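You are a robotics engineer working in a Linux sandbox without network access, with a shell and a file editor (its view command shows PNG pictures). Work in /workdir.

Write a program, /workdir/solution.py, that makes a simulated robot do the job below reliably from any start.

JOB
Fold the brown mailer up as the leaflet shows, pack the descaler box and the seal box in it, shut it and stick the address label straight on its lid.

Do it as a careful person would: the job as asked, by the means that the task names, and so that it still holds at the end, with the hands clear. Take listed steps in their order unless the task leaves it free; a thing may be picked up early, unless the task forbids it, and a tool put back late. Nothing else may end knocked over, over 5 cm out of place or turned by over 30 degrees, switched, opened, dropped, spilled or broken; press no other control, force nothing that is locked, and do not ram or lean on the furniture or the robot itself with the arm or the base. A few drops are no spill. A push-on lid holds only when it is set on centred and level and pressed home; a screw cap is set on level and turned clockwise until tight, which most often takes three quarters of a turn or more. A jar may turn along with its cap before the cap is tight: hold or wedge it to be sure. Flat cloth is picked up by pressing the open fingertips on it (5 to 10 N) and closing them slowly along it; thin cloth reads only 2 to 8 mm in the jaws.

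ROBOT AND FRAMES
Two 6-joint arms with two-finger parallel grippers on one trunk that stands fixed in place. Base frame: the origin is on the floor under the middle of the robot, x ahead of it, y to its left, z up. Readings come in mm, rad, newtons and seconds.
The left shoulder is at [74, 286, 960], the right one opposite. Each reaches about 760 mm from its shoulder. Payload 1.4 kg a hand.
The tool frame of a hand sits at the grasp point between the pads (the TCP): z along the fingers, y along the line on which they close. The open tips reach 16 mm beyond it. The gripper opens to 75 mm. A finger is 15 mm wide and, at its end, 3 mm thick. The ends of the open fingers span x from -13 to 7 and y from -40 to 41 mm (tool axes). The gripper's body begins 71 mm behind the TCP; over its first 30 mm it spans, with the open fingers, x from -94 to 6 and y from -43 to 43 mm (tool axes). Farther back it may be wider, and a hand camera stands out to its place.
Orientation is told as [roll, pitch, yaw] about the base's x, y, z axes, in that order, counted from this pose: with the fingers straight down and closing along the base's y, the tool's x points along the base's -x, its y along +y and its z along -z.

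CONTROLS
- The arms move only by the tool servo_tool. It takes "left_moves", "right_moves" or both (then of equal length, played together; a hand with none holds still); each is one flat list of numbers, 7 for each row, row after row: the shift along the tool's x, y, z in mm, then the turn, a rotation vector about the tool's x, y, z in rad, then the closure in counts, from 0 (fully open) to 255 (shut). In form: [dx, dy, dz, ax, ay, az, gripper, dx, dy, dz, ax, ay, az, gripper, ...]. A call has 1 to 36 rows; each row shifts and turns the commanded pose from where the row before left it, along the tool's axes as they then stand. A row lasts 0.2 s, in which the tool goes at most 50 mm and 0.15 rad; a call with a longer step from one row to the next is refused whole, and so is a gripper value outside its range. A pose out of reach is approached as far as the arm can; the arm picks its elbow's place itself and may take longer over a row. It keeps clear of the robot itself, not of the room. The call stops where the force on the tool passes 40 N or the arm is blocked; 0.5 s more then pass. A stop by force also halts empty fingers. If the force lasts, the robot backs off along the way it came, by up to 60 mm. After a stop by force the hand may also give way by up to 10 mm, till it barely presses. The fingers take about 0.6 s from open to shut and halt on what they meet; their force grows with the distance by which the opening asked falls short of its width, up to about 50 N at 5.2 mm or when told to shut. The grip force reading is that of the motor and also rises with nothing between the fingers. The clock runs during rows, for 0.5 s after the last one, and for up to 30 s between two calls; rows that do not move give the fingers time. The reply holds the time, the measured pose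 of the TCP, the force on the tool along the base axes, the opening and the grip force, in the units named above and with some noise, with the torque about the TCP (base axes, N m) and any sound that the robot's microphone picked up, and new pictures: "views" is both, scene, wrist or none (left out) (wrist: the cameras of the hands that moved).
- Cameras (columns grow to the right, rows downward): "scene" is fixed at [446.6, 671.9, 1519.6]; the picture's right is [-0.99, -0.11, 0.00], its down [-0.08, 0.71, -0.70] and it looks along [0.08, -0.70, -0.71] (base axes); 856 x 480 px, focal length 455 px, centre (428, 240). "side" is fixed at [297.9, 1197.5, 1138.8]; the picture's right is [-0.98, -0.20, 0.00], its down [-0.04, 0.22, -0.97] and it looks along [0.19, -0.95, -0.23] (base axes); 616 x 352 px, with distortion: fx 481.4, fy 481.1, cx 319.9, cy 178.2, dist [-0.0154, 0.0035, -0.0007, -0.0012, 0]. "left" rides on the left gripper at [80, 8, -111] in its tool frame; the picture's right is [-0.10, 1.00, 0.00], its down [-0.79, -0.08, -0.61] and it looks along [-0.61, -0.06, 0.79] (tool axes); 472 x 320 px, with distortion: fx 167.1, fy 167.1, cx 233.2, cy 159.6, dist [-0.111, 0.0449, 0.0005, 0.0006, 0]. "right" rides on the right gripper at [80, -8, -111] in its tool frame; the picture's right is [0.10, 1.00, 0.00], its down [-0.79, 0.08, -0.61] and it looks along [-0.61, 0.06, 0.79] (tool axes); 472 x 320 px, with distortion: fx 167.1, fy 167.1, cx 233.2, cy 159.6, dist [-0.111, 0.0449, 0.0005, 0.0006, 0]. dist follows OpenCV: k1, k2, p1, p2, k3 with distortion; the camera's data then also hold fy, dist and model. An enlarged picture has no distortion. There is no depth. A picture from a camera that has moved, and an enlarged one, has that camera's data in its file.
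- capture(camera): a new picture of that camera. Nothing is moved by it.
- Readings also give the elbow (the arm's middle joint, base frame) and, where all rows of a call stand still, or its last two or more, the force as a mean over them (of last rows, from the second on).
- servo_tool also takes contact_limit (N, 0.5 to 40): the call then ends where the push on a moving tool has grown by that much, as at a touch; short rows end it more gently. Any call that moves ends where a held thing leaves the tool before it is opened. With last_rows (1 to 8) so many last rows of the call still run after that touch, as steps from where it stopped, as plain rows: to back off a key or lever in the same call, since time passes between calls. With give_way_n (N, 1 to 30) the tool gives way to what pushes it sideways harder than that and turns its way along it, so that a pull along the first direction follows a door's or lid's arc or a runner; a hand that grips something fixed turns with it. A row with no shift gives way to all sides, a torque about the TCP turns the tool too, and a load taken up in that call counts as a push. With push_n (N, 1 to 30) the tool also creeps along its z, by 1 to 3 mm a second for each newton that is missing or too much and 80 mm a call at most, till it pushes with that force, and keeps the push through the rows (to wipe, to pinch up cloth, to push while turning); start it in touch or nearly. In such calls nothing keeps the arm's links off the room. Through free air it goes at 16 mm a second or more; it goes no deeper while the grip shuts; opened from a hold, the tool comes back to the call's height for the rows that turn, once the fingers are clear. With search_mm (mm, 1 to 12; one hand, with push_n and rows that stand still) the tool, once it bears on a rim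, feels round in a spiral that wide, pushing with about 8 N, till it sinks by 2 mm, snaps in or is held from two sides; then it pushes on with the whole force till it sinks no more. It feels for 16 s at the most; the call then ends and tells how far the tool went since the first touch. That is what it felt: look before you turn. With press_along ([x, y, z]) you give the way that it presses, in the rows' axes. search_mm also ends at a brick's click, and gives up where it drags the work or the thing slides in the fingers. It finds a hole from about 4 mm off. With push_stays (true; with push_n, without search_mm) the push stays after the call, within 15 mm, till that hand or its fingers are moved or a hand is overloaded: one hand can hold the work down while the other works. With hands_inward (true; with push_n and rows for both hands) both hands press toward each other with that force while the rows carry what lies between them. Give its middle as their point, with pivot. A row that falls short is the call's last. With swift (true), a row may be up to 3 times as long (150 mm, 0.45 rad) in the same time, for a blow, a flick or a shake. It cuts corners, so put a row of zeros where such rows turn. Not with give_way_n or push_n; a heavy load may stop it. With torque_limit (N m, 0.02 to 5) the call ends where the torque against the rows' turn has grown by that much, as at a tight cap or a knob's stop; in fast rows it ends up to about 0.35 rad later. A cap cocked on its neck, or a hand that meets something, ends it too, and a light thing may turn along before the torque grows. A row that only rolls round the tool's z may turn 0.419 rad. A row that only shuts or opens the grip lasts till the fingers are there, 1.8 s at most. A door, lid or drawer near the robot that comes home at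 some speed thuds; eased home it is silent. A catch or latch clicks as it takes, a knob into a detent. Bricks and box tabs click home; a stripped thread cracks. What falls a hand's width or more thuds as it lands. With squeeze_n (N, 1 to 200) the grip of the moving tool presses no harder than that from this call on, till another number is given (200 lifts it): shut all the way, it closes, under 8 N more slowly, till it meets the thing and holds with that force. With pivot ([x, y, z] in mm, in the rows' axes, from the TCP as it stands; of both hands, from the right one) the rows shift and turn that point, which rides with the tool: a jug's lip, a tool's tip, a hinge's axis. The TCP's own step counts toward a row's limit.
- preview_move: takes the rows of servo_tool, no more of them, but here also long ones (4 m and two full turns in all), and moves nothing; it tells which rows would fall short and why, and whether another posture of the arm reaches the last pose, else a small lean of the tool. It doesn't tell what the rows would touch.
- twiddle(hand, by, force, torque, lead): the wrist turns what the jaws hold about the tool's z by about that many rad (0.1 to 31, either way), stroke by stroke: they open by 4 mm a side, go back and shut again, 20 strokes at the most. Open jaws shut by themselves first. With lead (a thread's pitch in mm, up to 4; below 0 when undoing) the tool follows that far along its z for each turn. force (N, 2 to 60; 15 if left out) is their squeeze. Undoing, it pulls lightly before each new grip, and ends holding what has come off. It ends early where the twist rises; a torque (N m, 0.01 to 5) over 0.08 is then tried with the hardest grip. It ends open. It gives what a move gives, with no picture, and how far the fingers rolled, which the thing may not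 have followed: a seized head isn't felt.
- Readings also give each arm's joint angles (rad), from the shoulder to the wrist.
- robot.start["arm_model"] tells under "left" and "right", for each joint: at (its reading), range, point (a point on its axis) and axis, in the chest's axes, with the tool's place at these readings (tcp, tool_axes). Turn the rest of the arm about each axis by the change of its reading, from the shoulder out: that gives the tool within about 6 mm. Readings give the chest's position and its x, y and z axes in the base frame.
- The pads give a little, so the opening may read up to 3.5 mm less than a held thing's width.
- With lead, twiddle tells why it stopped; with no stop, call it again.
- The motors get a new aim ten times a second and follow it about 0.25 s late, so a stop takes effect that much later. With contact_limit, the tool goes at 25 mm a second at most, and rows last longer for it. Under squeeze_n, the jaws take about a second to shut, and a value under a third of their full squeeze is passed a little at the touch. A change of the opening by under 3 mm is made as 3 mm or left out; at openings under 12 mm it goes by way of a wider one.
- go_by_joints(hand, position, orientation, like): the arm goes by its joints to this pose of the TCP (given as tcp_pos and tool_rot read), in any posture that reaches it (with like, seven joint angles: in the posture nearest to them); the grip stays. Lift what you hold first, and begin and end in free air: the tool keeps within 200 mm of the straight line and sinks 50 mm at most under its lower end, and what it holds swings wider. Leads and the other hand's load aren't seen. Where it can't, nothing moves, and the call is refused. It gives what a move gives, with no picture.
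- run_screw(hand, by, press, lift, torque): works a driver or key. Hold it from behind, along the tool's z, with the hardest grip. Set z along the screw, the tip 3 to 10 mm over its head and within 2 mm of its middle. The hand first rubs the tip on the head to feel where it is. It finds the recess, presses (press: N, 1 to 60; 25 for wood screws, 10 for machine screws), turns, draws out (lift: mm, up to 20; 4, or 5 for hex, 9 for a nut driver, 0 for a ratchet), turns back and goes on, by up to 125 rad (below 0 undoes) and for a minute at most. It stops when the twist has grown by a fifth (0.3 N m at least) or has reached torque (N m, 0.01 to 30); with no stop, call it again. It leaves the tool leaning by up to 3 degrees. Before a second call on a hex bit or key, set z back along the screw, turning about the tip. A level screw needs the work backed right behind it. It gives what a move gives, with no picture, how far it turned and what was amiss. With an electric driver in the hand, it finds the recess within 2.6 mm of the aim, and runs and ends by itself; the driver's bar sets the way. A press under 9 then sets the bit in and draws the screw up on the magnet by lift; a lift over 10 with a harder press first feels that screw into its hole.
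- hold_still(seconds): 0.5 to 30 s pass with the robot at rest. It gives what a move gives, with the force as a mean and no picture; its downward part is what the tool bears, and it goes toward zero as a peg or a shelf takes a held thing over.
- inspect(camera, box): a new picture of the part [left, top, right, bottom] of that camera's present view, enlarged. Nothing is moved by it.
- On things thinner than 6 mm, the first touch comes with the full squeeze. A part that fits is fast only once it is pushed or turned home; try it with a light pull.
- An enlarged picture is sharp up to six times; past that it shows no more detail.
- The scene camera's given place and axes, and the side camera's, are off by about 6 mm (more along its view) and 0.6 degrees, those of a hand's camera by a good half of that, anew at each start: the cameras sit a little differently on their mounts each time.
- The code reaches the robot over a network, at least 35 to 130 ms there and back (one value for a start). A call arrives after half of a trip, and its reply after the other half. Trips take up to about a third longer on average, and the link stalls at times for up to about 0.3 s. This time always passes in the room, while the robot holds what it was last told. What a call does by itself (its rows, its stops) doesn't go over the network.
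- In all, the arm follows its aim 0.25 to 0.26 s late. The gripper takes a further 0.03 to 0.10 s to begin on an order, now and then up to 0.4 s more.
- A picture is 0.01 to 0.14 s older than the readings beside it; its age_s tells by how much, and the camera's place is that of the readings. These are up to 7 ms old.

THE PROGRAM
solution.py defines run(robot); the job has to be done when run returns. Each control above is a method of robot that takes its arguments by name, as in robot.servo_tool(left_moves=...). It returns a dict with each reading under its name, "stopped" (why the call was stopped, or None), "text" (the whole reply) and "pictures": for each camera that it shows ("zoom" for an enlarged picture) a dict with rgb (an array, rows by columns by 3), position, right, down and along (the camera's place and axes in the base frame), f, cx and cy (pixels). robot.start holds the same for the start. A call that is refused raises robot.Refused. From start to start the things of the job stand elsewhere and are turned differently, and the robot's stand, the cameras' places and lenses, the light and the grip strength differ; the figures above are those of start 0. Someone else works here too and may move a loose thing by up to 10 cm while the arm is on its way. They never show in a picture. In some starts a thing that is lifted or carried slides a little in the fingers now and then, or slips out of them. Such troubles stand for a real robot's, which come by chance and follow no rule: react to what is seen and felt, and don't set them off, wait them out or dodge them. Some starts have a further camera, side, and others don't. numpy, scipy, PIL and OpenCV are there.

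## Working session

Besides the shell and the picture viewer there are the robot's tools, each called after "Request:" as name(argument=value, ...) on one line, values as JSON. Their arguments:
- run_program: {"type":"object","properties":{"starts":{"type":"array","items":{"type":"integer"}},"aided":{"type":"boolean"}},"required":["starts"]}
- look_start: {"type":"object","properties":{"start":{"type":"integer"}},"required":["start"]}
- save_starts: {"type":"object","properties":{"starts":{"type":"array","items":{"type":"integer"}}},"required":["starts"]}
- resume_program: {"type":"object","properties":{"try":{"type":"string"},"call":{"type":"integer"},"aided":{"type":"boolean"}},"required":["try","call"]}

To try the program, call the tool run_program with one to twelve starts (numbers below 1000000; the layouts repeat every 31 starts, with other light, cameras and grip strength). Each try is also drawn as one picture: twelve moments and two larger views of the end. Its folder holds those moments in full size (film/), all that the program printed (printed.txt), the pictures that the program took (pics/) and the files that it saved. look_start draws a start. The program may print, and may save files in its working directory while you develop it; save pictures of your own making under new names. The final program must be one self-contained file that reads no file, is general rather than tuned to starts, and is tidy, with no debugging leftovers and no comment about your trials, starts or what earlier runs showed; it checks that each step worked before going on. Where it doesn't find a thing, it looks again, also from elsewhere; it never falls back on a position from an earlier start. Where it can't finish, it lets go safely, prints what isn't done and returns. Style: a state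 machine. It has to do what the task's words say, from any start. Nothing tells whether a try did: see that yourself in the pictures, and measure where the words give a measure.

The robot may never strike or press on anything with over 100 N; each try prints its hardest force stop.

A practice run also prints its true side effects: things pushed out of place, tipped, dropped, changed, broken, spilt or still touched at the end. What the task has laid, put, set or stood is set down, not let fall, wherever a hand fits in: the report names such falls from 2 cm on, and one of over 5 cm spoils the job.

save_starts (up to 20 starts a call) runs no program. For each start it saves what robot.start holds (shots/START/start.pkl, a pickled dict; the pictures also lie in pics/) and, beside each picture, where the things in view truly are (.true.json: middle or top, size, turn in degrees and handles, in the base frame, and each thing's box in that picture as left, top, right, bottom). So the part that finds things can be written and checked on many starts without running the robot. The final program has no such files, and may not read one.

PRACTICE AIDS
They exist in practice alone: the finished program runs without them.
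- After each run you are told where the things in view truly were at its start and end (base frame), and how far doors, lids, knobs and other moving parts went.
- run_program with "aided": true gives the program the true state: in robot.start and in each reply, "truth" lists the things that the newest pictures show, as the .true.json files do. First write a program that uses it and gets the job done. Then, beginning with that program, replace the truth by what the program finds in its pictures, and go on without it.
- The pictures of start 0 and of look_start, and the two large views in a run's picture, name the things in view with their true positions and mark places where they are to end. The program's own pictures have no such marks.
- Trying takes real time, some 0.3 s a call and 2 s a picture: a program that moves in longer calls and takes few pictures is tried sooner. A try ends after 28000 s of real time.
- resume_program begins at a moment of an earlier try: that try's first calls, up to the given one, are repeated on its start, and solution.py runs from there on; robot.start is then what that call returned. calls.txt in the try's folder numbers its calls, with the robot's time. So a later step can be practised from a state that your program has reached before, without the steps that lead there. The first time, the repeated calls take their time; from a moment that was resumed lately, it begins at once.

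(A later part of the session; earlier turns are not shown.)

Request:
run_program(starts=[0,1,3,5,8,10], aided=true)

```text
start 0: the program ran to its end; ended at 500 s after 297 calls; force stops 0; side effects: none; picture: runs/094_start0/film.png
truly, at the start (base frame, mm): brown mailer middle [424.0, 115.0, 741.0], turned -84.0 degrees; descaler box middle [561.0, -416.0, 762.0], turned -17.0 degrees; brown mailer inside top [428.0, 115.0, 743.0], turned -84.0 degrees; seal box middle [586.0, -335.0, 761.0], turned -17.0 degrees; address label middle [616.0, -241.0, 827.0], turned -17.0 degrees; brown mailer right front ear middle [345.0, -16.0, 741.0], turned to -0.0 degrees (shut 90.0, open 0.0); brown mailer front wall middle [332.0, 106.0, 741.0], turned to 0.0 degrees (shut 90.0, open 0.0); brown mailer right outer wall middle [437.0, -15.0, 741.0], turned to 0.0 degrees (shut 90.0, open 0.0); brown mailer right wall top middle [440.0, -49.0, 741.0], turned to 0.0 degrees (shut 90.0, open 0.0); brown mailer left front ear middle [321.0, 228.0, 741.0], turned to -0.0 degrees (shut 90.0, open 0.0); brown mailer right inner wall middle [443.0, -84.0, 741.0], turned to 0.0 degrees (shut 90.0, open 0.0); brown mailer left outer wall middle [412.0, 244.0, 741.0], turned to 0.0 degrees (shut 90.0, open 0.0); brown mailer right back ear middle [527.0, 2.0, 741.0], turned to 0.0 degrees (shut 90.0, open 0.0); brown mailer back wall middle [517.0, 124.0, 741.0], turned to -0.0 degrees (shut 90.0, open 0.0); brown mailer left wall top middle [408.0, 279.0, 741.0], turned to 0.0 degrees (shut 90.0, open 0.0); brown mailer left inner wall middle [405.0, 313.0, 741.0], turned to 0.0 degrees (shut 90.0, open 0.0)
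truly, at the end (base frame, mm): brown mailer middle [402.0, 261.0, 741.0], turned -2.0 degrees; descaler box middle [561.0, -416.0, 762.0], turned -17.0 degrees; brown mailer inside top [402.0, 265.0, 743.0], turned -2.0 degrees; seal box middle [586.0, -335.0, 761.0], turned -17.0 degrees; address label middle [616.0, -241.0, 827.0], turned -17.0 degrees; brown mailer left lid wing middle [297.0, 391.0, 807.0], turned to 18.7 degrees (shut 90.0, open 0.0); brown mailer back wall middle [404.0, 324.0, 773.0], turned to 87.6 degrees (shut 90.0, open 0.0); brown mailer left back ear middle [289.0, 346.0, 771.0], turned to -39.8 degrees (shut 90.0, open 0.0); brown mailer lid middle [406.0, 385.0, 800.0], turned to -92.0 degrees (shut 90.0, open 0.0); brown mailer left outer wall middle [272.0, 266.0, 742.0], turned to 0.0 degrees (shut 90.0, open 0.0); brown mailer left front ear middle [276.0, 175.0, 747.0], turned to 1.1 degrees (shut 90.0, open 0.0); brown mailer left wall top middle [237.0, 267.0, 742.0], turned to -0.0 degrees (shut 90.0, open 0.0); brown mailer front wall middle [398.0, 169.0, 747.0], turned to 9.3 degrees (shut 90.0, open 0.0); brown mailer left inner wall middle [203.0, 269.0, 742.0], turned to -0.0 degrees (shut 90.0, open 0.0); brown mailer tuck flap middle [409.0, 466.0, 814.0], turned to 45.0 degrees (shut 90.0, open 0.0); brown mailer right lid wing middle [516.0, 382.0, 807.0], turned to 18.7 degrees (shut 90.0, open 0.0)
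truly, parts that move: brown mailer right front ear turns from 90 (shut) to 0 (open) degrees: -0 at the start, -0 to 0.1 on the way, 0.1 at the end; brown mailer front wall turns from 90 (shut) to 0 (open) degrees: 0 at the start, 0 to 18.4 on the way, 9.3 at the end; brown mailer right outer wall turns from 90 (shut) to 0 (open) degrees: 0 at the start, 0 to 0.6 on the way, 0 at the end; brown mailer right wall top turns from 90 (shut) to 0 (open) degrees: 0 at the start, 0 to 0 on the way, -0 at the end; brown mailer left front ear turns from 90 (shut) to 0 (open) degrees: -0 at the start, -0 to 1.4 on the way, 1.1 at the end; brown mailer right inner wall turns from 90 (shut) to 0 (open) degrees: 0 at the start, 0 to 0 on the way, 0 at the end; brown mailer left outer wall turns from 90 (shut) to 0 (open) degrees: 0 at the start, -0.1 to 1.3 on the way, 0 at the end; brown mailer right back ear turns from 90 (shut) to 0 (open) degrees: 0 at the start, -78.8 to 0.2 on the way, -39.8 at the end
reached
raising_front
#242 raising_front: the front wall was not lifted
#281 raising_front: the left hand closed on nothing
#296 raising_front: the left hand cannot reach [402. 531. 644.]

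start 1: the program ran to its end; ended at 707 s after 471 calls; force stops 0; side effects: sp box right side is still touched; sp box right inner is still touched; picture: runs/094_start1/film.png
truly, at the start (base frame, mm): brown mailer middle [410.0, 231.0, 741.0], turned -63.0 degrees; descaler box middle [424.0, -114.0, 762.0], turned -139.0 degrees; brown mailer inside top [414.0, 232.0, 743.0], turned -63.0 degrees; seal box middle [480.0, -178.0, 761.0], turned -139.0 degrees; address label middle [543.0, -253.0, 827.0], turned -139.0 degrees; brown mailer front wall middle [327.0, 189.0, 741.0], turned to 0.0 degrees (shut 90.0, open 0.0); brown mailer right front ear middle [383.0, 80.0, 741.0], turned to -0.0 degrees (shut 90.0, open 0.0); brown mailer left front ear middle [273.0, 299.0, 741.0], turned to -0.0 degrees (shut 90.0, open 0.0); brown mailer right outer wall middle [468.0, 114.0, 741.0], turned to 0.0 degrees (shut 90.0, open 0.0); brown mailer right wall top middle [484.0, 83.0, 741.0], turned to 0.0 degrees (shut 90.0, open 0.0); brown mailer left outer wall middle [352.0, 347.0, 741.0], turned to 0.0 degrees (shut 90.0, open 0.0); brown mailer right inner wall middle [499.0, 53.0, 741.0], turned to 0.0 degrees (shut 90.0, open 0.0); brown mailer back wall middle [493.0, 272.0, 741.0], turned to -0.0 degrees (shut 90.0, open 0.0); brown mailer left wall top middle [336.0, 378.0, 741.0], turned to 0.0 degrees (shut 90.0, open 0.0); brown mailer right back ear middle [547.0, 162.0, 741.0], turned to 0.0 degrees (shut 90.0, open 0.0); brown mailer left inner wall middle [321.0, 409.0, 741.0], turned to 0.0 degrees (shut 90.0, open 0.0)
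truly, at the end (base frame, mm): brown mailer middle [419.0, 214.0, 742.0], turned -85.0 degrees; descaler box middle [424.0, -114.0, 762.0], turned -139.0 degrees; brown mailer inside top [423.0, 215.0, 743.0], turned -85.0 degrees; seal box middle [480.0, -178.0, 761.0], turned -139.0 degrees; address label middle [543.0, -253.0, 827.0], turned -139.0 degrees; brown mailer right front ear middle [392.0, 117.0, 772.0], turned to 89.6 degrees (shut 90.0, open 0.0); brown mailer right outer wall middle [427.0, 116.0, 773.0], turned to 89.8 degrees (shut 90.0, open 0.0); brown mailer right inner wall middle [427.0, 123.0, 774.0], turned to 98.2 degrees (shut 90.0, open 0.0); brown mailer left wall top middle [411.0, 309.0, 805.0], turned to 81.2 degrees (shut 90.0, open 0.0); brown mailer right wall top middle [427.0, 120.0, 805.0], turned to 82.2 degrees (shut 90.0, open 0.0); brown mailer left inner wall middle [411.0, 306.0, 775.0], turned to 98.1 degrees (shut 90.0, open 0.0); brown mailer left outer wall middle [411.0, 313.0, 773.0], turned to 89.6 degrees (shut 90.0, open 0.0); brown mailer right back ear middle [461.0, 123.0, 772.0], turned to 89.6 degrees (shut 90.0, open 0.0); brown mailer left back ear middle [445.0, 312.0, 772.0], turned to 89.5 degrees (shut 90.0, open 0.0); brown mailer left front ear middle [377.0, 306.0, 772.0], turned to 89.5 degrees (shut 90.0, open 0.0); brown mailer left lid wing middle [481.0, 330.0, 865.0], turned to 0.0 degrees (shut 90.0, open 0.0)
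truly, parts that move: brown mailer front wall turns from 90 (shut) to 0 (open) degrees: 0 at the start, 0 to 135.1 on the way, 88.8 at the end; brown mailer right front ear turns from 90 (shut) to 0 (open) degrees: -0 at the start, -1.3 to 159.8 on the way, 89.6 at the end; brown mailer left front ear turns from 90 (shut) to 0 (open) degrees: -0 at the start, -1.3 to 150.1 on the way, 89.5 at the end; brown mailer right outer wall turns from 90 (shut) to 0 (open) degrees: 0 at the start, 0 to 90.4 on the way, 89.8 at the end; brown mailer right wall top turns from 90 (shut) to 0 (open) degrees: 0 at the start, 0 to 99.2 on the way, 82.2 at the end; brown mailer left outer wall turns from 90 (shut) to 0 (open) degrees: 0 at the start, -2.7 to 90.4 on the way, 89.6 at the end; brown mailer right inner wall turns from 90 (shut) to 0 (open) degrees: 0 at the start, 0 to 109.9 on the way, 98.2 at the end; brown mailer back wall turns from 90 (shut) to 0 (open) degrees: -0 at the start, -0 to 160.5 on the way, 88.7 at the end
reached
placing_for_packing

start 3: the program ran to its end; ended at 534 s after 318 calls; force stops 0; side effects: sp box is still touched; sp box front is still touched; picture: runs/094_start3/film.png
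truly, at the start (base frame, mm): brown mailer middle [359.0, 215.0, 741.0], turned -51.0 degrees; descaler box middle [651.0, -135.0, 762.0], turned 106.0 degrees; brown mailer inside top [362.0, 217.0, 743.0], turned -51.0 degrees; seal box middle [570.0, -159.0, 761.0], turned 106.0 degrees; address label middle [476.0, -186.0, 827.0], turned 106.0 degrees; brown mailer front wall middle [286.0, 156.0, 741.0], turned to 0.0 degrees (shut 90.0, open 0.0); brown mailer right front ear middle [364.0, 62.0, 741.0], turned to -0.0 degrees (shut 90.0, open 0.0); brown mailer right outer wall middle [440.0, 113.0, 741.0], turned to 0.0 degrees (shut 90.0, open 0.0); brown mailer right wall top middle [462.0, 86.0, 741.0], turned to 0.0 degrees (shut 90.0, open 0.0); brown mailer left front ear middle [210.0, 252.0, 741.0], turned to -0.0 degrees (shut 90.0, open 0.0); brown mailer back wall middle [431.0, 273.0, 741.0], turned to -0.0 degrees (shut 90.0, open 0.0); brown mailer right inner wall middle [484.0, 60.0, 741.0], turned to 0.0 degrees (shut 90.0, open 0.0); brown mailer left outer wall middle [277.0, 316.0, 741.0], turned to 0.0 degrees (shut 90.0, open 0.0); brown mailer right back ear middle [507.0, 177.0, 741.0], turned to 0.0 degrees (shut 90.0, open 0.0); brown mailer left wall top middle [255.0, 343.0, 741.0], turned to 0.0 degrees (shut 90.0, open 0.0); brown mailer left back ear middle [353.0, 367.0, 741.0], turned to 0.0 degrees (shut 90.0, open 0.0)
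truly, at the end (base frame, mm): brown mailer middle [404.0, 315.0, 741.0], turned 5.0 degrees; descaler box middle [651.0, -135.0, 762.0], turned 106.0 degrees; brown mailer inside top [403.0, 319.0, 743.0], turned 5.0 degrees; seal box middle [570.0, -159.0, 761.0], turned 106.0 degrees; address label middle [476.0, -186.0, 827.0], turned 106.0 degrees; brown mailer front wall middle [411.0, 227.0, 758.0], turned to 30.9 degrees (shut 90.0, open 0.0); brown mailer back wall middle [398.0, 379.0, 773.0], turned to 85.6 degrees (shut 90.0, open 0.0); brown mailer left front ear middle [289.0, 218.0, 758.0], turned to 1.3 degrees (shut 90.0, open 0.0); brown mailer right outer wall middle [533.0, 327.0, 742.0], turned to 0.1 degrees (shut 90.0, open 0.0); brown mailer right back ear middle [514.0, 404.0, 770.0], turned to -32.7 degrees (shut 90.0, open 0.0); brown mailer lid middle [397.0, 393.0, 863.0], turned to -6.6 degrees (shut 90.0, open 0.0); brown mailer right front ear middle [533.0, 239.0, 757.0], turned to 0.1 degrees (shut 90.0, open 0.0); brown mailer right wall top middle [568.0, 330.0, 742.0], turned to -0.0 degrees (shut 90.0, open 0.0); brown mailer right lid wing middle [507.0, 403.0, 864.0], turned to -0.1 degrees (shut 90.0, open 0.0); brown mailer left outer wall middle [274.0, 304.0, 742.0], turned to 0.5 degrees (shut 90.0, open 0.0); brown mailer left back ear middle [279.0, 384.0, 770.0], turned to -33.9 degrees (shut 90.0, open 0.0)
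truly, parts that move: brown mailer front wall turns from 90 (shut) to 0 (open) degrees: 0 at the start, 0 to 39.6 on the way, 30.9 at the end; brown mailer right front ear turns from 90 (shut) to 0 (open) degrees: -0 at the start, -0 to 0.1 on the way, 0.1 at the end; brown mailer right outer wall turns from 90 (shut) to 0 (open) degrees: 0 at the start, 0 to 0.7 on the way, 0.1 at the end; brown mailer right wall top turns from 90 (shut) to 0 (open) degrees: 0 at the start, 0 to 0 on the way, -0 at the end; brown mailer left front ear turns from 90 (shut) to 0 (open) degrees: -0 at the start, -0 to 2.9 on the way, 1.3 at the end; brown mailer back wall turns from 90 (shut) to 0 (open) degrees: -0 at the start, -0 to 161.8 on the way, 85.6 at the end; brown mailer right inner wall turns from 90 (shut) to 0 (open) degrees: 0 at the start, 0 to 0 on the way, 0 at the end; brown mailer left outer wall turns from 90 (shut) to 0 (open) degrees: 0 at the start, 0 to 6.4 on the way, 0.5 at the end
reached
raising_front
#224 raising_front: a move was cut short: stopped in row 2 (right hand): the arm was blocked (hand on somethin
#269 raising_front: a move was cut short: stopped in row 2 (right hand): the arm was blocked (hand on somethin
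#317 raising_front: a move was cut short: stopped in row 2 (right hand): the arm was blocked (hand on somethin

start 5: the program ran to its end; ended at 663 s after 465 calls; force stops 0; side effects: sp box right side is still touched; sp box right inner is still touched; picture: runs/094_start5/film.png
truly, at the start (base frame, mm): brown mailer middle [404.0, 169.0, 741.0], turned -79.0 degrees; descaler box middle [674.0, -91.0, 762.0], turned 107.0 degrees; brown mailer inside top [408.0, 170.0, 743.0], turned -79.0 degrees; seal box middle [593.0, -115.0, 761.0], turned 107.0 degrees; address label middle [499.0, -144.0, 827.0], turned 107.0 degrees; brown mailer front wall middle [313.0, 152.0, 741.0], turned to 0.0 degrees (shut 90.0, open 0.0); brown mailer right front ear middle [337.0, 32.0, 741.0], turned to -0.0 degrees (shut 90.0, open 0.0); brown mailer left front ear middle [292.0, 272.0, 741.0], turned to -0.0 degrees (shut 90.0, open 0.0); brown mailer right outer wall middle [428.0, 41.0, 741.0], turned to 0.0 degrees (shut 90.0, open 0.0); brown mailer left outer wall middle [380.0, 297.0, 741.0], turned to 0.0 degrees (shut 90.0, open 0.0); brown mailer right wall top middle [435.0, 7.0, 741.0], turned to 0.0 degrees (shut 90.0, open 0.0); brown mailer back wall middle [496.0, 186.0, 741.0], turned to -0.0 degrees (shut 90.0, open 0.0); brown mailer left wall top middle [374.0, 331.0, 741.0], turned to 0.0 degrees (shut 90.0, open 0.0); brown mailer right inner wall middle [441.0, -27.0, 741.0], turned to 0.0 degrees (shut 90.0, open 0.0); brown mailer right back ear middle [517.0, 65.0, 741.0], turned to 0.0 degrees (shut 90.0, open 0.0); brown mailer left inner wall middle [368.0, 365.0, 741.0], turned to 0.0 degrees (shut 90.0, open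 0.0)
truly, at the end (base frame, mm): brown mailer middle [405.0, 219.0, 741.0], turned -85.0 degrees; descaler box middle [674.0, -91.0, 762.0], turned 107.0 degrees; brown mailer inside top [409.0, 219.0, 743.0], turned -85.0 degrees; seal box middle [593.0, -115.0, 761.0], turned 107.0 degrees; address label middle [499.0, -144.0, 827.0], turned 107.0 degrees; brown mailer right front ear middle [379.0, 121.0, 772.0], turned to 89.8 degrees (shut 90.0, open 0.0); brown mailer right outer wall middle [414.0, 121.0, 773.0], turned to 90.2 degrees (shut 90.0, open 0.0); brown mailer right inner wall middle [413.0, 128.0, 774.0], turned to 97.3 degrees (shut 90.0, open 0.0); brown mailer left wall top middle [396.0, 314.0, 805.0], turned to 83.4 degrees (shut 90.0, open 0.0); brown mailer right wall top middle [414.0, 125.0, 805.0], turned to 83.1 degrees (shut 90.0, open 0.0); brown mailer right back ear middle [447.0, 127.0, 772.0], turned to 89.8 degrees (shut 90.0, open 0.0); brown mailer left inner wall middle [396.0, 310.0, 774.0], turned to 95.9 degrees (shut 90.0, open 0.0); brown mailer left outer wall middle [396.0, 317.0, 773.0], turned to 89.6 degrees (shut 90.0, open 0.0); brown mailer left back ear middle [430.0, 317.0, 772.0], turned to 89.6 degrees (shut 90.0, open 0.0); brown mailer left front ear middle [362.0, 310.0, 772.0], turned to 89.5 degrees (shut 90.0, open 0.0); brown mailer left lid wing middle [465.0, 335.0, 865.0], turned to 0.0 degrees (shut 90.0, open 0.0)
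truly, parts that move: brown mailer front wall turns from 90 (shut) to 0 (open) degrees: 0 at the start, 0 to 136.4 on the way, 88.9 at the end; brown mailer right front ear turns from 90 (shut) to 0 (open) degrees: -0 at the start, -3.3 to 149.1 on the way, 89.8 at the end; brown mailer left front ear turns from 90 (shut) to 0 (open) degrees: -0 at the start, -3.3 to 151.4 on the way, 89.5 at the end; brown mailer right outer wall turns from 90 (shut) to 0 (open) degrees: 0 at the start, 0 to 90.4 on the way, 90.2 at the end; brown mailer left outer wall turns from 90 (shut) to 0 (open) degrees: 0 at the start, 0 to 90.4 on the way, 89.6 at the end; brown mailer right wall top turns from 90 (shut) to 0 (open) degrees: 0 at the start, 0 to 99.6 on the way, 83.1 at the end; brown mailer back wall turns from 90 (shut) to 0 (open) degrees: -0 at the start, -0 to 162.7 on the way, 90.3 at the end; brown mailer left wall top turns from 90 (shut) to 0 (open) degrees: 0 at the start, 0 to 99.3 on the way, 83.4 at the end
reached
placing_for_packing

start 8: the program ran to its end; ended at 783 s after 530 calls; force stops 0; side effects: sp box right side is still touched; sp box right inner is still touched; picture: runs/094_start8/film.png
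truly, at the start (base frame, mm): brown mailer middle [446.0, 314.0, 741.0], turned -100.0 degrees; descaler box middle [635.0, -55.0, 762.0], turned 163.0 degrees; brown mailer inside top [450.0, 313.0, 743.0], turned -100.0 degrees; seal box middle [611.0, -137.0, 761.0], turned 163.0 degrees; address label middle [583.0, -231.0, 827.0], turned 163.0 degrees; brown mailer right front ear middle [334.0, 210.0, 741.0], turned to -0.0 degrees (shut 90.0, open 0.0); brown mailer right wall top middle [417.0, 152.0, 741.0], turned to 0.0 degrees (shut 90.0, open 0.0); brown mailer right inner wall middle [411.0, 118.0, 741.0], turned to 0.0 degrees (shut 90.0, open 0.0); brown mailer right outer wall middle [423.0, 186.0, 741.0], turned to 0.0 degrees (shut 90.0, open 0.0); brown mailer front wall middle [355.0, 330.0, 741.0], turned to 0.0 degrees (shut 90.0, open 0.0); brown mailer right back ear middle [514.0, 177.0, 741.0], turned to 0.0 degrees (shut 90.0, open 0.0); label feeder middle [572.0, -267.0, 789.0], turned 163.0 degrees; brown mailer back wall middle [538.0, 297.0, 741.0], turned to -0.0 degrees (shut 90.0, open 0.0); brown mailer left front ear middle [378.0, 451.0, 741.0], turned to -0.0 degrees (shut 90.0, open 0.0); brown mailer right lid wing middle [609.0, 172.0, 741.0], turned to 0.0 degrees (shut 90.0, open 0.0); brown mailer left outer wall middle [469.0, 442.0, 741.0], turned to 0.0 degrees (shut 90.0, open 0.0)
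truly, at the end (base frame, mm): brown mailer middle [409.0, 220.0, 741.0], turned -84.0 degrees; descaler box middle [635.0, -55.0, 762.0], turned 163.0 degrees; brown mailer inside top [413.0, 221.0, 743.0], turned -84.0 degrees; seal box middle [611.0, -137.0, 761.0], turned 163.0 degrees; address label middle [583.0, -231.0, 827.0], turned 163.0 degrees; brown mailer right front ear middle [385.0, 122.0, 772.0], turned to 89.7 degrees (shut 90.0, open 0.0); brown mailer right outer wall middle [420.0, 123.0, 773.0], turned to 90.1 degrees (shut 90.0, open 0.0); brown mailer right inner wall middle [419.0, 129.0, 774.0], turned to 98.3 degrees (shut 90.0, open 0.0); brown mailer left wall top middle [398.0, 315.0, 805.0], turned to 80.9 degrees (shut 90.0, open 0.0); brown mailer right wall top middle [419.0, 126.0, 805.0], turned to 82.2 degrees (shut 90.0, open 0.0); brown mailer left inner wall middle [399.0, 311.0, 775.0], turned to 98.4 degrees (shut 90.0, open 0.0); brown mailer right back ear middle [454.0, 130.0, 772.0], turned to 89.7 degrees (shut 90.0, open 0.0); brown mailer left outer wall middle [398.0, 318.0, 773.0], turned to 89.6 degrees (shut 90.0, open 0.0); brown mailer left back ear middle [432.0, 319.0, 772.0], turned to 89.5 degrees (shut 90.0, open 0.0); brown mailer left front ear middle [364.0, 311.0, 772.0], turned to 89.5 degrees (shut 90.0, open 0.0); brown mailer left lid wing middle [467.0, 338.0, 865.0], turned to 0.0 degrees (shut 90.0, open 0.0)
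truly, parts that move: brown mailer right front ear turns from 90 (shut) to 0 (open) degrees: -0 at the start, -4.9 to 153.7 on the way, 89.7 at the end; brown mailer right wall top turns from 90 (shut) to 0 (open) degrees: 0 at the start, 0 to 99.5 on the way, 82.2 at the end; brown mailer right inner wall turns from 90 (shut) to 0 (open) degrees: 0 at the start, 0 to 110.3 on the way, 98.3 at the end; brown mailer right outer wall turns from 90 (shut) to 0 (open) degrees: 0 at the start, -0.3 to 90.4 on the way, 90.1 at the end; brown mailer front wall turns from 90 (shut) to 0 (open) degrees: 0 at the start, 0 to 137.4 on the way, 89.3 at the end; brown mailer right back ear turns from 90 (shut) to 0 (open) degrees: 0 at the start, -78.2 to 150.4 on the way, 89.7 at the end; brown mailer back wall turns from 90 (shut) to 0 (open) degrees: -0 at the start, -0 to 162.7 on the way, 89.5 at the end; brown mailer left front ear turns from 90 (shut) to 0 (open) degrees: -0 at the start, -4.9 to 148.2 on the way, 89.5 at the end
reached
placing_for_packing

start 10: the program ran to its end; ended at 707 s after 487 calls; force stops 0; side effects: sp box right side is still touched; sp box right inner is still touched; picture: runs/094_start10/film.png
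truly, at the start (base frame, mm): brown mailer middle [416.0, 331.0, 741.0], turned -117.0 degrees; descaler box middle [459.0, -102.0, 762.0], turned -83.0 degrees; brown mailer inside top [420.0, 329.0, 743.0], turned -117.0 degrees; seal box middle [544.0, -91.0, 761.0], turned -83.0 degrees; address label middle [641.0, -78.0, 827.0], turned -83.0 degrees; brown mailer right front ear middle [280.0, 263.0, 741.0], turned to -0.0 degrees (shut 90.0, open 0.0); brown mailer right outer wall middle [358.0, 215.0, 741.0], turned to 0.0 degrees (shut 90.0, open 0.0); brown mailer right wall top middle [342.0, 184.0, 741.0], turned to 0.0 degrees (shut 90.0, open 0.0); brown mailer right inner wall middle [327.0, 153.0, 741.0], turned to 0.0 degrees (shut 90.0, open 0.0); brown mailer front wall middle [334.0, 373.0, 741.0], turned to 0.0 degrees (shut 90.0, open 0.0); brown mailer right back ear middle [443.0, 181.0, 741.0], turned to 0.0 degrees (shut 90.0, open 0.0); brown mailer back wall middle [500.0, 289.0, 741.0], turned to -0.0 degrees (shut 90.0, open 0.0); brown mailer left front ear middle [390.0, 482.0, 741.0], turned to -0.0 degrees (shut 90.0, open 0.0); brown mailer left outer wall middle [475.0, 447.0, 741.0], turned to 0.0 degrees (shut 90.0, open 0.0); brown mailer right lid wing middle [532.0, 149.0, 741.0], turned to 0.0 degrees (shut 90.0, open 0.0); brown mailer lid middle [581.0, 248.0, 741.0], turned to 0.0 degrees (shut 90.0, open 0.0)
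truly, at the end (base frame, mm): brown mailer middle [393.0, 226.0, 741.0], turned -83.0 degrees; descaler box middle [459.0, -102.0, 762.0], turned -83.0 degrees; brown mailer inside top [397.0, 227.0, 743.0], turned -83.0 degrees; seal box middle [544.0, -91.0, 761.0], turned -83.0 degrees; address label middle [641.0, -78.0, 827.0], turned -83.0 degrees; brown mailer right front ear middle [371.0, 128.0, 772.0], turned to 89.8 degrees (shut 90.0, open 0.0); brown mailer right inner wall middle [405.0, 135.0, 774.0], turned to 91.3 degrees (shut 90.0, open 0.0); brown mailer right outer wall middle [406.0, 129.0, 773.0], turned to 90.3 degrees (shut 90.0, open 0.0); brown mailer left wall top middle [381.0, 321.0, 805.0], turned to 81.2 degrees (shut 90.0, open 0.0); brown mailer right wall top middle [405.0, 133.0, 805.0], turned to 89.2 degrees (shut 90.0, open 0.0); brown mailer right back ear middle [440.0, 136.0, 772.0], turned to 89.8 degrees (shut 90.0, open 0.0); brown mailer left inner wall middle [382.0, 317.0, 775.0], turned to 98.1 degrees (shut 90.0, open 0.0); brown mailer left outer wall middle [381.0, 324.0, 773.0], turned to 89.6 degrees (shut 90.0, open 0.0); brown mailer left back ear middle [415.0, 325.0, 772.0], turned to 89.5 degrees (shut 90.0, open 0.0); brown mailer left lid wing middle [446.0, 344.0, 865.0], turned to -0.0 degrees (shut 90.0, open 0.0); brown mailer left front ear middle [347.0, 316.0, 772.0], turned to 89.5 degrees (shut 90.0, open 0.0)
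truly, parts that move: brown mailer right front ear turns from 90 (shut) to 0 (open) degrees: -0 at the start, -3.3 to 152 on the way, 89.8 at the end; brown mailer right outer wall turns from 90 (shut) to 0 (open) degrees: 0 at the start, 0 to 90.4 on the way, 90.3 at the end; brown mailer right wall top turns from 90 (shut) to 0 (open) degrees: 0 at the start, 0 to 99.4 on the way, 89.2 at the end; brown mailer right inner wall turns from 90 (shut) to 0 (open) degrees: 0 at the start, 0 to 110.2 on the way, 91.3 at the end; brown mailer front wall turns from 90 (shut) to 0 (open) degrees: 0 at the start, 0 to 136.5 on the way, 88.6 at the end; brown mailer right back ear turns from 90 (shut) to 0 (open) degrees: 0 at the start, -78 to 150.3 on the way, 89.8 at the end; brown mailer back wall turns from 90 (shut) to 0 (open) degrees: -0 at the start, -0 to 162.2 on the way, 89.2 at the end; brown mailer left front ear turns from 90 (shut) to 0 (open) degrees: -0 at the start, -3.3 to 147.1 on the way, 89.5 at the end
reached
placing_for_packing
```

```bash
cd /workdir; for s in 0 3 1 5 8 10; do echo == $s; awk '/MARK raising_front/{c++} c>=1 && !/checkpoint/{print} /MARK folding_right_ears/{exit}' runs/094_start$s/log.txt | cut -c1-150 | head -$([ $s = 0 -o $s = 3 ] && echo 30 || echo 20); done
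```

```text
== 0
#206 MARK raising_front t345 | 405,218,741 y9 B=100 lbe=-45 LID=-3 rbe=-45 TF=-1
#212 lifted |l e-1,0,-1 F1,0,-1 o2 g2.5 | 401,291,765 y9 t9 B=96 lbe=-45 LO=1 LID=-1 rbe=-45 TF=1
#216 under |r e4,-0,1 F-0,2,-2 o12 | 401,290,765 y9 t9 B=96 lbe?-45 lfe=1 LO=1 LID=-1 rbe?-45 TF=1
#222   seen q0.59 [405.  287.5] 7.0 front=31~2 back=80~1 lid=14~2 | 403,289,748 y8 t6 B=97 lbe?-45 lfe=1 LO=1 rbe?-45 TF=1
#227 pinned |l e4,8,20 F0,-1,-26 o58 |r e3,2,1 F-0,2,-2 o11 | 400,307,741 y8 B=162 F=7 lbe?-45 lfe=1 LO?1 LID=-22 rbe=-77 TF=-2
#228 lift 24 |r e4,4,-6 F-1,0,4 o38 | 400,307,741 y8 B=162 F=11 lbe?-45 lfe=1 LO?1 LID=-22 rbe=-78 TF=-2
#229 lift 36 |r e2,-3,-7 F-1,2,4 o50 | 400,307,741 y7 B=162 F=18 lbe?-45 lfe=1 LO?1 LID=-25 rbe=-78 TF=-2
   #230 extra {'stopped in row 2 (right hand)': 'the arm was blocked (hand on something outside); the commanded pose is now the measured one'}
#234 lift 48 |r e2,16,13 F-0,-0,3 o30 | 399,308,741 y7 B=162 F=9 lbe?-45 lfe=1 LO?1 LID=-37 rbe=-78 TF=-2
#235 lift 60 |r e4,13,18 F-0,0,1 o17 | 399,308,741 y7 B=162 F=9 lbe?-45 lfe=1 LO?1 LID=-41 rbe=-78 TF=-2
#236 lift 74 |r e-9,9,4 F-1,-1,2 o13 | 399,308,741 y7 B=162 F=9 lbe?-45 lfe=1 LO?1 LID=-37 rbe=-78 TF=-2
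#237 lift 88 |r e-11,0,-1 F0,1,0 o6 | 399,308,741 y7 B=162 F=9 lbe?-45 lfe=1 LO?1 LID=-36 rbe=-78 TF=-2
#238 lift 102 |r e-7,-7,-15 F-0,0,0 o6 | 399,308,741 y7 B=162 F=9 lbe?-45 lfe=1 LO?1 LID=-32 rbe=-78 TF=-2
#242   seen q0.29 [393.7 290.2] 8.2 front=16~2 | 399,308,741 y7 B=162 F=9 lbe?-45 lfe=1 LO?1 LID=-14 rbe=-78 TF=-1
Trouble in raising front: the front wall was not lifted
#242 TROUBLE the front wall was not lifted []
#242 trouble |l e3,9,19 F0,-1,-26 o57 |r e-2,1,-6 F-1,-2,2 o6 | 399,308,741 y7 B=162 F=9 lbe?-45 lfe=1 LO?1 LID=-14 rbe=-78 TF=-1
#252   seen q0.70 [403.3 260.7] -2.8 front=60~1 back=74~2 lid=29~3 | 402,262,742 y-2 B=99 F?9 lbe=-45 lfe?1 LID=-4 rbe?-45 TF=-1
#257   seen q0.56 [403.6 260.2] -2.7 front=61~1 back=67~3 lid=37~4 | 402,262,742 y-2 B=99 F=9 lbe=-45 lfe=1 LID=-4 rbe?-45 TF=-1
#257 MARK raising_front t427 | 402,262,742 y-2 B=99 F=9 lbe=-45 lfe=1 LID=-4 rbe?-45 TF=-1
#262 pinned |l e-1,18,33 F1,-1,-32 o71 |r e-1,1,-1 F-0,-0,1 o2 | 402,262,741 y-2 B=154 F=9 lbe=-49 lfe?1 lw=32 LID=-140 rbe=-49 rw=32 TF=45
#267 again |r e-0,1,-1 F0,2,-1 o5 | 402,262,741 y-2 B=155 F=9 lbe=-51 lfe=1 lw=34 LID=-140 rbe=-51 rw=34 TF=45
#268 push 70 |r e-0,5,4 F0,2,-1 o5 | 402,262,741 y-2 B=155 F=9 lbe=-51 lfe=1 lw=34 LID=-140 rbe=-51 rw=34 TF=45
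#269 push 90 |r e-6,9,5 F0,1,-1 o5 | 402,262,741 y-2 B=155 F=9 lbe=-51 lfe=1 lw=35 LID=-140 rbe=-51 rw=35 TF=45
#270 push 110 |r e-7,5,1 F0,1,-1 o6 | 402,262,741 y-2 B=155 F=9 lbe=-51 lfe=1 lw=35 LID=-140 rbe=-51 rw=35 TF=45
#271 push 128 |r e-11,-12,-23 F0,1,-1 o3 | 402,262,741 y-2 B=155 F=9 lbe=-52 lfe=1 lw=35 LID=-140 rbe=-52 rw=35 TF=45
#272 push 138 |r e-11,-17,-27 F1,2,-2 o4 | 402,262,741 y-2 B=155 F=9 lbe=-52 lfe=1 lw=35 LID=-140 rbe=-52 rw=35 TF=45
#278   seen q0.26 [411.7 282.2] -10.0 front=-1~1 back=67~1 lid=38~1 | 402,261,741 y-2 B=87 F=9 lbe=-39 lfe=1 lw=18 LID=-92 rbe=-39 rw=18 TF=45
#278 MARK raising_front t464 | 402,261,741 y-2 B=87 F=9 lbe=-39 lfe=1 lw=18 LID=-92 rbe=-39 rw=18 TF=45
Trouble in raising front: the left hand closed on nothing
== 3
#191 MARK raising_front t324 | 417,210,741 y9 B=94 lbe=-36 LID=-4 rbe=-36 TF=-1
#197 lifted |l e-2,-0,-2 F0,1,1 o7 g2.4 | 411,285,762 y9 t9 B=90 lbe=-36 LO=5 LT=1 LID=-3 rbe=-36 TF=3
#204 under |r e4,-5,-1 F-0,2,-2 o10 | 411,286,762 y9 t9 B=90 lbe?-36 lfe=2 LO=5 LT=1 LID=-3 rbe?-36 TF=3
#210   seen q0.57 [403.5 284.4] 8.3 front=23~3 back=86~1 lid=-2~2 | 417,289,747 y8 t5 B=92 lbe?-36 lfe=1 LT=1 LID=-2 rbe?-36 TF=1
#214 pinned |l e-1,1,-2 F0,0,-18 o43 |r e3,-3,-0 F-0,2,-2 o10 | 417,289,741 y8 B=91 F=14 lbe=-36 lfe=1 LT?1 LID=-2 rbe=-36 TF?1
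#215 lift 24 |r e4,-0,-8 F-1,-0,4 o38 | 416,289,741 y8 B=91 F=17 lbe=-36 lfe=1 LT?1 LID=-2 rbe=-36 TF?1
#216 lift 36 |r e2,-1,-2 F-0,2,3 o45 | 416,289,741 y8 B=91 F=32 lbe=-36 lfe=1 LT?1 LID=-2 rbe=-36 TF?1
   #217 extra {'stopped in row 2 (right hand)': 'the arm was blocked (hand on something outside); the commanded pose is now the measured one'}
   #221 extra {'stopped in row 2 (right hand)': 'the arm was blocked (hand on something outside); the commanded pose is now the measured one'}
Trouble in raising front: a move was cut short: stopped in row 2 (right hand): the arm was blocked (hand on something outside); the commanded pose is 
#224 TROUBLE a move was cut short: stopped in row 2 (right hand): the arm was blocked (hand on something outside); the commanded pose is now the measu
#224 trouble |l e-4,2,-2 F0,0,-18 o42 |r e-0,-3,-2 F0,1,-0 o3 | 413,293,741 y6 B=90 F=28 lbe=-36 lfe=1 LT?1 LID=-2 rbe=-36 TF?1
#234   seen q0.73 [400.8 292. ] 6.2 front=60~1 back=81~2 lid=-1~2 | 414,295,741 y6 B=83 F?20 lbe=-36 lfe=1 LT=1 LID=-3 rbe?-36 TF=1
#239   seen q0.88 [400.9 292.2] 6.2 front=20~1 back=82~1 lid=-2~1 | 414,295,741 y6 B=83 F=20 lbe=-36 lfe=1 LT=1 LID=-3 rbe?-36 TF=1
#239 MARK raising_front t404 | 414,295,741 y6 B=83 F=20 lbe=-36 lfe=1 LT=1 LID=-3 rbe?-36 TF=1
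#245 lifted |l e-0,-0,-2 F0,0,0 o3 g2.4 | 407,302,764 y7 t10 B=85 F=20 lbe=-36 lfe?1 LO=5 LT?1 LID=-3 rbe=-36
#249 under |r e-2,1,-1 F-0,1,-1 o3 | 406,303,764 y7 t10 B=85 F=20 lbe?-36 lfe=1 LO=5 LT=1 LID=-3 rbe?-36
#255   seen q0.90 [394.5 302. ] 6.4 front=22~2 back=85~1 lid=-4~1 | 408,305,741 y6 B=85 F=20 lbe?-36 lfe=1 LT=1 LID=-3 rbe?-36
#259 pinned |l e-2,-0,-2 F-0,1,-19 o42 |r e-2,1,-1 F-0,1,-1 o3 | 408,305,741 y6 B=85 F=20 lbe=-36 lfe=1 LT?1 LID=-3 rbe=-36
#260 lift 24 |r e3,6,6 F-0,1,3 o33 | 408,305,741 y6 B=85 F=32 lbe=-36 lfe=1 LT?1 LID=-3 rbe=-36
#261 lift 36 |r e-0,4,1 F-0,0,3 o41 | 408,305,741 y6 B=85 F=39 lbe=-36 lfe=1 LT?1 LID=-3 rbe=-36
   #262 extra {'stopped in row 2 (right hand)': 'the arm was blocked (hand on something outside); the commanded pose is now the measured one'}
   #266 extra {'stopped in row 2 (right hand)': 'the arm was blocked (hand on something outside); the commanded pose is now the measured one'}
Trouble in raising front: a move was cut short: stopped in row 2 (right hand): the arm was blocked (hand on something outside); the commanded pose is 
#269 TROUBLE a move was cut short: stopped in row 2 (right hand): the arm was blocked (hand on something outside); the commanded pose is now the measu
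#269 trouble |l e-4,3,-2 F0,0,-19 o41 |r e-1,-3,-3 F0,1,0 o3 | 405,309,741 y4 B=85 F=30 lbe=-36 lfe=1 LT?1 LID=-3 rbe=-36
#279   seen q0.84 [393.3 316.6] 6.3 front=21~1 back=83~1 lid=-5~2 | 406,320,742 y7 B=80 F?21 lbe=-34 lfe=1 LT=1 LID=-6 rbe?-36
#284   seen q0.92 [393.6 317.3] 6.3 front=23~1 back=80~1 lid=-5~2 | 406,320,742 y7 B=80 F=21 lbe=-34 lfe=1 LT=1 LID=-6 rbe?-36
#284 MARK raising_front t481 | 406,320,742 y7 B=80 F=21 lbe=-34 lfe=1 LT=1 LID=-6 rbe?-36
#292 lifted |l e-2,-1,-1 F1,-1,1 o5 g2.4 | 403,311,764 y6 t10 B=85 F=21 lbe=-33 lfe?1 LO=6 LT=1 LID=-5 rbe=-32 TF=-1
== 1
#171 MARK raising_front t304 | 408,207,741 y7 B=91 lbe=-34 LID=-7 rbe=-34 TF=-1
#178 lifted |l e-1,0,1 F1,-0,-0 o5 g2.4 | 406,289,766 y7 t10 B=90 lbe=-34 LO=1 LID=-6 rbe=-34 TF=1
#184 under |r e3,-3,1 F-0,3,-3 o13 | 406,290,766 y7 t9 B=90 lbe?-34 lfe=1 LO=1 LID=-6 rbe?-34 TF=1
#190   seen q0.75 [401.1 294.8] 6.8 front=20~4 back=86~1 lid=-7~1 | 409,292,746 y6 t4 B=90 lbe?-34 lfe=1 LID=-6 rbe?-34 TF=1
#194 pinned |l e-1,1,-2 F-0,0,-19 o42 |r e0,-0,2 F-0,2,-2 o11 | 408,293,741 y6 B=89 F=11 lbe=-34 lfe=1 LID=-6 rbe=-34 TF?1
#195 lift 24 |r e2,1,-8 F-1,1,4 o40 | 408,293,742 y6 B=89 F=15 lbe=-34 lfe=1 LID=-6 rbe=-34 TF?1
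#196 lift 36 |r e0,3,-2 F-1,1,4 o45 | 408,293,741 y6 B=89 F=35 lbe=-34 lfe=1 LID=-6 rbe=-34 TF?1
#197 lift 48 |r e-1,1,-2 F-2,0,5 o51 | 408,293,741 y6 B=89 F=45 lbe=-34 lfe=1 LID=-6 rbe=-34 TF?1
#198 lift 60 |r e-4,-3,-2 F-1,3,4 o54 | 408,293,741 y6 B=89 F=55 lbe=-34 lfe=1 LID=-6 rbe=-34 TF?1
#199 lift 74 |r e-2,-6,-8 F-1,3,4 o56 | 408,293,741 y6 B=89 F=63 lbe=-34 lfe=1 LID=-6 rbe=-34 TF?1
#200 lift 88 |r e-9,-5,-8 F-0,5,3 o49 | 404,299,741 y2 B=88 F=71 lbe=-34 lfe=1 LID=-6 rbe=-34 TF?1
#201 lift 102 |r e-6,4,2 F0,4,1 o27 | 404,299,741 y2 B=88 F=97 lbe=-34 lfe=1 LID=-6 rbe=-34 TF?1
#205   seen q0.56 [396.4 294.5] 1.4 front=61~2 | 404,299,741 y2 B=88 F=47 lbe=-34 lfe=1 LID=-6 rbe=-34 TF?1
#208 again |r e-0,1,-1 F-0,-1,-0 o2 | 404,299,741 y2 B=88 F=47 lbe=-34 lfe=1 LID=-6 rbe=-34 TF?1
#209 push 70 |r e0,-0,-2 F0,2,0 o14 | 404,299,741 y2 B=88 F=62 lbe=-34 lfe=1 LID=-6 rbe=-34 TF?1
#210 push 90 |r e-1,2,0 F0,3,-1 o19 | 404,299,741 y2 B=88 F=85 lbe=-34 lfe=1 LID=-6 rbe=-34 TF?1
#211 push 110 |r e-2,2,2 F0,4,-2 o12 | 404,299,741 y2 B=88 F=105 lbe=-34 lfe=1 LID=-6 rbe=-34 TF?1
#212 push 128 |r e-1,-1,1 F0,4,-5 o22 | 404,299,741 y2 B=88 F=122 lbe?-34 lfe=1 LID=-6 rbe=-34 TF?1
#213 push 138 |r e-2,1,-0 F0,4,-6 o40 | 404,299,741 y2 B=88 F=135 lbe=-34 lfe=-1 LID=-6 rbe=-34 rfe=-1 TF?1
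#219   seen q0.81 [397.1 301.3] 2.7 front=70~1 back=89~1 lid=-8~2 | 404,299,741 y2 B=88 F=69 lbe=-34 lfe=-1 LID=-6 rbe=-34 rfe=-1 TF=1
== 5
#170 MARK raising_front t286 | 378,236,741 y7 B=93 lbe=-38 LID=-10 rbe=-38 TF=-1
#176 lifted |l e-2,-0,-2 F0,-0,1 o6 g2.4 | 375,283,766 y7 t10 B=89 lbe=-38 LID=-10 rbe=-38
#183 under |r e2,-2,1 F-0,2,-2 o10 | 376,285,766 y7 t10 B=89 lbe?-38 lfe=1 LID=-10 rbe?-38
#189   seen q0.68 [382.  285.8] 6.8 front=18~3 back=82~1 lid=-4~2 | 380,286,747 y7 t5 B=91 lbe?-38 lfe=1 LID=-9 rbe?-38
#193 pinned |l e-2,-2,-1 F0,0,-19 o36 |r e2,-1,1 F-0,2,-2 o10 | 380,286,741 y7 B=91 F=14 lbe=-38 lfe=1 LID=-9 rbe=-38
#194 lift 24 |r e0,3,-6 F-0,0,4 o37 | 379,287,741 y6 B=90 F=19 lbe=-38 lfe=1 LID=-9 rbe=-38
#195 lift 36 |r e-1,1,-3 F-1,0,5 o44 | 379,287,741 y6 B=90 F=32 lbe=-38 lfe=1 LID=-9 rbe=-38
#196 lift 48 |r e-2,-0,-3 F-1,1,5 o50 | 379,287,741 y6 B=90 F=44 lbe=-38 lfe=1 LID=-9 rbe=-38
#197 lift 60 |r e-3,-3,-3 F-1,2,5 o54 | 379,287,741 y6 B=90 F=54 lbe=-38 lfe=1 LID=-9 rbe=-38
#198 lift 74 |r e-1,-8,-10 F-1,3,4 o59 | 379,287,741 y6 B=90 F=57 lbe=-38 lfe=1 LID=-9 rbe=-38
#199 lift 88 |r e-7,-5,-8 F-0,4,3 o51 | 377,291,741 y4 B=90 F=71 lbe=-38 lfe=1 LID=-9 rbe=-38
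#200 lift 102 |r e-6,-4,-4 F0,5,1 o38 | 377,291,741 y4 B=90 F=89 lbe=-38 lfe=1 LID=-9 rbe=-38
#204   seen q0.64 [378.3 292. ] 3.6 front=43~4 | 377,291,741 y4 B=90 F=43 lbe=-38 lfe=1 LID=-9 rbe=-38
#207 again |r e0,-2,-1 F0,1,-1 o3 | 377,291,741 y4 B=90 F=43 lbe=-38 lfe=1 LID=-9 rbe=-38
#208 push 70 |r e-3,-3,-10 F1,3,0 o21 | 377,291,741 y4 B=90 F=60 lbe=-38 lfe=1 LID=-9 rbe=-38
#209 push 90 |r e-5,-2,-8 F1,4,0 o31 | 377,291,741 y4 B=90 F=86 lbe=-38 lfe=1 LID=-9 rbe=-38
#210 push 110 |r e-1,1,-1 F0,5,-1 o22 | 376,291,741 y4 B=90 F=111 lbe=-38 lfe=1 LID=-9 rbe=-38
#211 push 128 |r e-1,-1,-0 F-0,4,-3 o16 | 376,291,741 y4 B=90 F=127 lbe=-38 LID=-9 rbe=-38
#212 push 138 |r e-1,-2,1 F1,7,-6 o29 | 376,291,741 y4 B=90 F=136 lbe=-38 lfe=-3 LID=-9 rbe=-38 rfe=-3
#218   seen q0.67 [379.4 292.8] 3.6 front=72~1 back=88~1 lid=-7~2 | 376,291,741 y4 B=90 F=71 lbe=-38 lfe=-1 LID=-9 rbe=-38 rfe=-1
== 8
#171 MARK raising_front t308 | 404,227,741 y9 B=94 lbe=-39 LID=-7 rbe=-39 TF=-1
#176 lifted |l e-0,-0,-1 F0,0,1 o5 g2.5 | 370,285,752 y8 t5 B=88 lbe=-39 LID=-7 rbe=-39
#179 under |r e-0,-1,2 F0,1,-1 o6 | 367,309,752 y9 t5 B=95 lbe?-39 lfe=1 LID=-7 rbe?-39 TF=-5
#185   seen q0.62 [396.6 304.5] 7.8 front=12~0 back=90~1 lid=-6~2 | 399,305,744 y8 t3 B=93 lbe?-39 lfe=1 LID=-7 rbe?-39
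#190 pinned |l e-0,0,-1 F0,1,-18 o37 |r e-0,-0,2 F0,1,-1 o6 | 398,305,741 y8 B=92 F=7 lbe=-39 lfe=1 LID=-7 rbe=-38
#191 lift 24 |r e6,-9,-7 F0,4,3 o47 | 398,306,741 y8 B=92 F=12 lbe=-39 lfe=1 LID=-7 rbe=-38
#192 lift 36 |r e-1,-5,-6 F0,5,3 o58 | 396,309,741 y6 B=92 F=24 lbe=-39 lfe=1 LID=-7 rbe=-38
#193 lift 48 |r e-2,3,2 F-0,3,3 o58 | 396,310,741 y6 B=91 F=47 lbe=-39 lfe=1 LID=-7 rbe=-38
   #194 extra {'stopped in row 2 (right hand)': 'the arm was blocked (hand on something outside); the commanded pose is now the measured one'}
#198 lift 60 |r e-3,3,2 F0,3,2 o46 | 395,314,741 y4 B=90 F=57 lbe=-39 lfe=1 LID=-7 rbe=-38
#199 lift 74 |r e1,-1,-4 F-0,4,3 o45 | 395,314,741 y4 B=90 F=61 lbe=-39 lfe=1 LID=-7 rbe=-38
#200 lift 88 |r e1,-6,-4 F-0,5,1 o37 | 395,314,741 y4 B=90 F=71 lbe=-39 lfe=1 LID=-7 rbe=-38
#201 lift 102 |r e1,-0,0 F-1,4,1 o22 | 395,314,741 y4 B=90 F=92 lbe=-39 lfe=1 LID=-7 rbe=-38
#205   seen q0.77 [393.4 313.8] 4.3 front=43~2 | 395,314,741 y4 B=90 F=44 lbe=-39 lfe=1 LID=-7 rbe=-38
#209 again |r e1,-1,-1 F0,1,-1 o3 | 395,314,741 y4 B=90 F=44 lbe=-39 lfe=1 LID=-7 rbe=-38
#210 push 70 |r e-2,-4,-13 F0,3,1 o23 | 395,314,741 y4 B=90 F=59 lbe=-39 lfe=1 LID=-7 rbe=-38
#211 push 90 |r e-4,-4,-12 F1,5,1 o36 | 395,314,741 y4 B=90 F=87 lbe=-39 lfe=1 LID=-7 rbe=-38
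#212 push 110 |r e-1,2,-1 F-0,4,-0 o23 | 395,314,741 y4 B=90 F=114 lbe=-39 lfe=1 LID=-7 rbe=-38
#213 push 128 |r e-1,-1,0 F-0,5,-3 o18 | 395,314,741 y4 B=90 F=129 lbe=-39 LID=-7 rbe=-38
#214 push 138 |r e-1,-3,1 F1,8,-6 o33 | 395,314,741 y4 B=90 F=137 lbe=-39 lfe=-4 LID=-7 rbe=-38 rfe=-4
== 10
#199 MARK raising_front t331 | 397,213,741 y9 B=98 lbe=-43 LID=-4 rbe=-43 TF=-1
#203 lifted |l e-1,0,-0 F1,0,-1 o1 g2.2 | 391,293,766 y9 t9 B=96 lbe=-43 LO=3 LID=-3 rbe=-43 TF=1
#209 under |r e-2,2,2 F-0,-0,-0 o3 | 390,294,766 y9 t9 B=96 lbe?-43 LO=3 LID=-3 rbe?-43 TF=1
#215   seen q0.48 [404.5 288.5] 8.0 front=30~5 back=90~1 lid=-2~1 | 392,295,748 y9 t6 B=96 lbe?-43 LID=-3 rbe?-43 TF=1
#219 pinned |l e-2,-2,0 F-0,0,-20 o43 |r e-2,1,0 F-0,-0,1 o1 | 392,295,741 y9 B=95 F=15 lbe=-43 LID=-3 rbe=-43 TF?1
#220 lift 24 |r e2,1,-3 F-1,-0,5 o42 | 392,295,741 y9 B=95 F=22 lbe=-43 LID=-3 rbe=-43 TF?1
#221 lift 36 |r e2,2,2 F-1,-0,5 o45 | 392,295,741 y9 B=95 F=39 lbe=-43 LID=-3 rbe=-43 TF?1
#222 lift 48 |r e-1,-2,-0 F-2,1,5 o52 | 392,295,741 y9 B=95 F=47 lbe=-43 LID=-3 rbe=-43 TF?1
#223 lift 60 |r e-2,-6,-3 F-1,3,4 o57 | 392,295,741 y9 B=95 F=56 lbe=-43 LID=-3 rbe=-43 TF?1
   #224 extra {'stopped in row 2 (right hand)': 'the arm was blocked (hand on something outside); the commanded pose is now the measured one'}
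#228 lift 74 |r e-2,-3,-8 F-1,3,3 o50 | 389,301,741 y8 B=94 F=61 lbe=-43 LID=-3 rbe=-43 TF?1
#229 lift 88 |r e-3,-6,-7 F-0,5,1 o42 | 389,301,741 y8 B=94 F=73 lbe=-43 LID=-3 rbe=-43 TF?1
#230 lift 102 |r e-3,2,0 F-0,4,0 o24 | 389,301,741 y8 B=94 F=97 lbe?-43 LID=-3 rbe=-43 TF?1
#234   seen q0.47 [404.8 294.5] 6.3 front=48~1 | 389,301,741 y8 B=94 F=47 lbe=-43 LID=-3 rbe=-43 TF?1
#238 again |r e1,0,1 F-0,-0,-0 o2 | 389,301,741 y8 B=94 F=47 lbe=-43 LID=-3 rbe=-43 TF?1
#239 push 70 |r e1,-3,-10 F0,2,1 o21 | 389,301,741 y8 B=94 F=62 lbe=-43 LID=-3 rbe=-43 TF?1
#240 push 90 |r e-0,-3,-7 F0,4,0 o30 | 389,301,741 y8 B=94 F=86 lbe=-43 LID=-3 rbe=-43 TF?1
#241 push 110 |r e-1,1,-0 F-0,4,-1 o20 | 389,301,741 y8 B=94 F=112 lbe?-43 LID=-3 rbe=-43 TF?1
#242 push 128 |r e-2,-2,-0 F0,5,-3 o18 | 389,301,741 y8 B=94 F=127 lbe?-43 LID=-3 rbe=-43 TF?1
#243 push 138 |r e-3,-3,-0 F1,7,-6 o33 | 389,301,741 y8 B=94 F=136 lbe?-43 lfe=-3 LID=-3 rbe=-43 rfe=-3 TF?1
```

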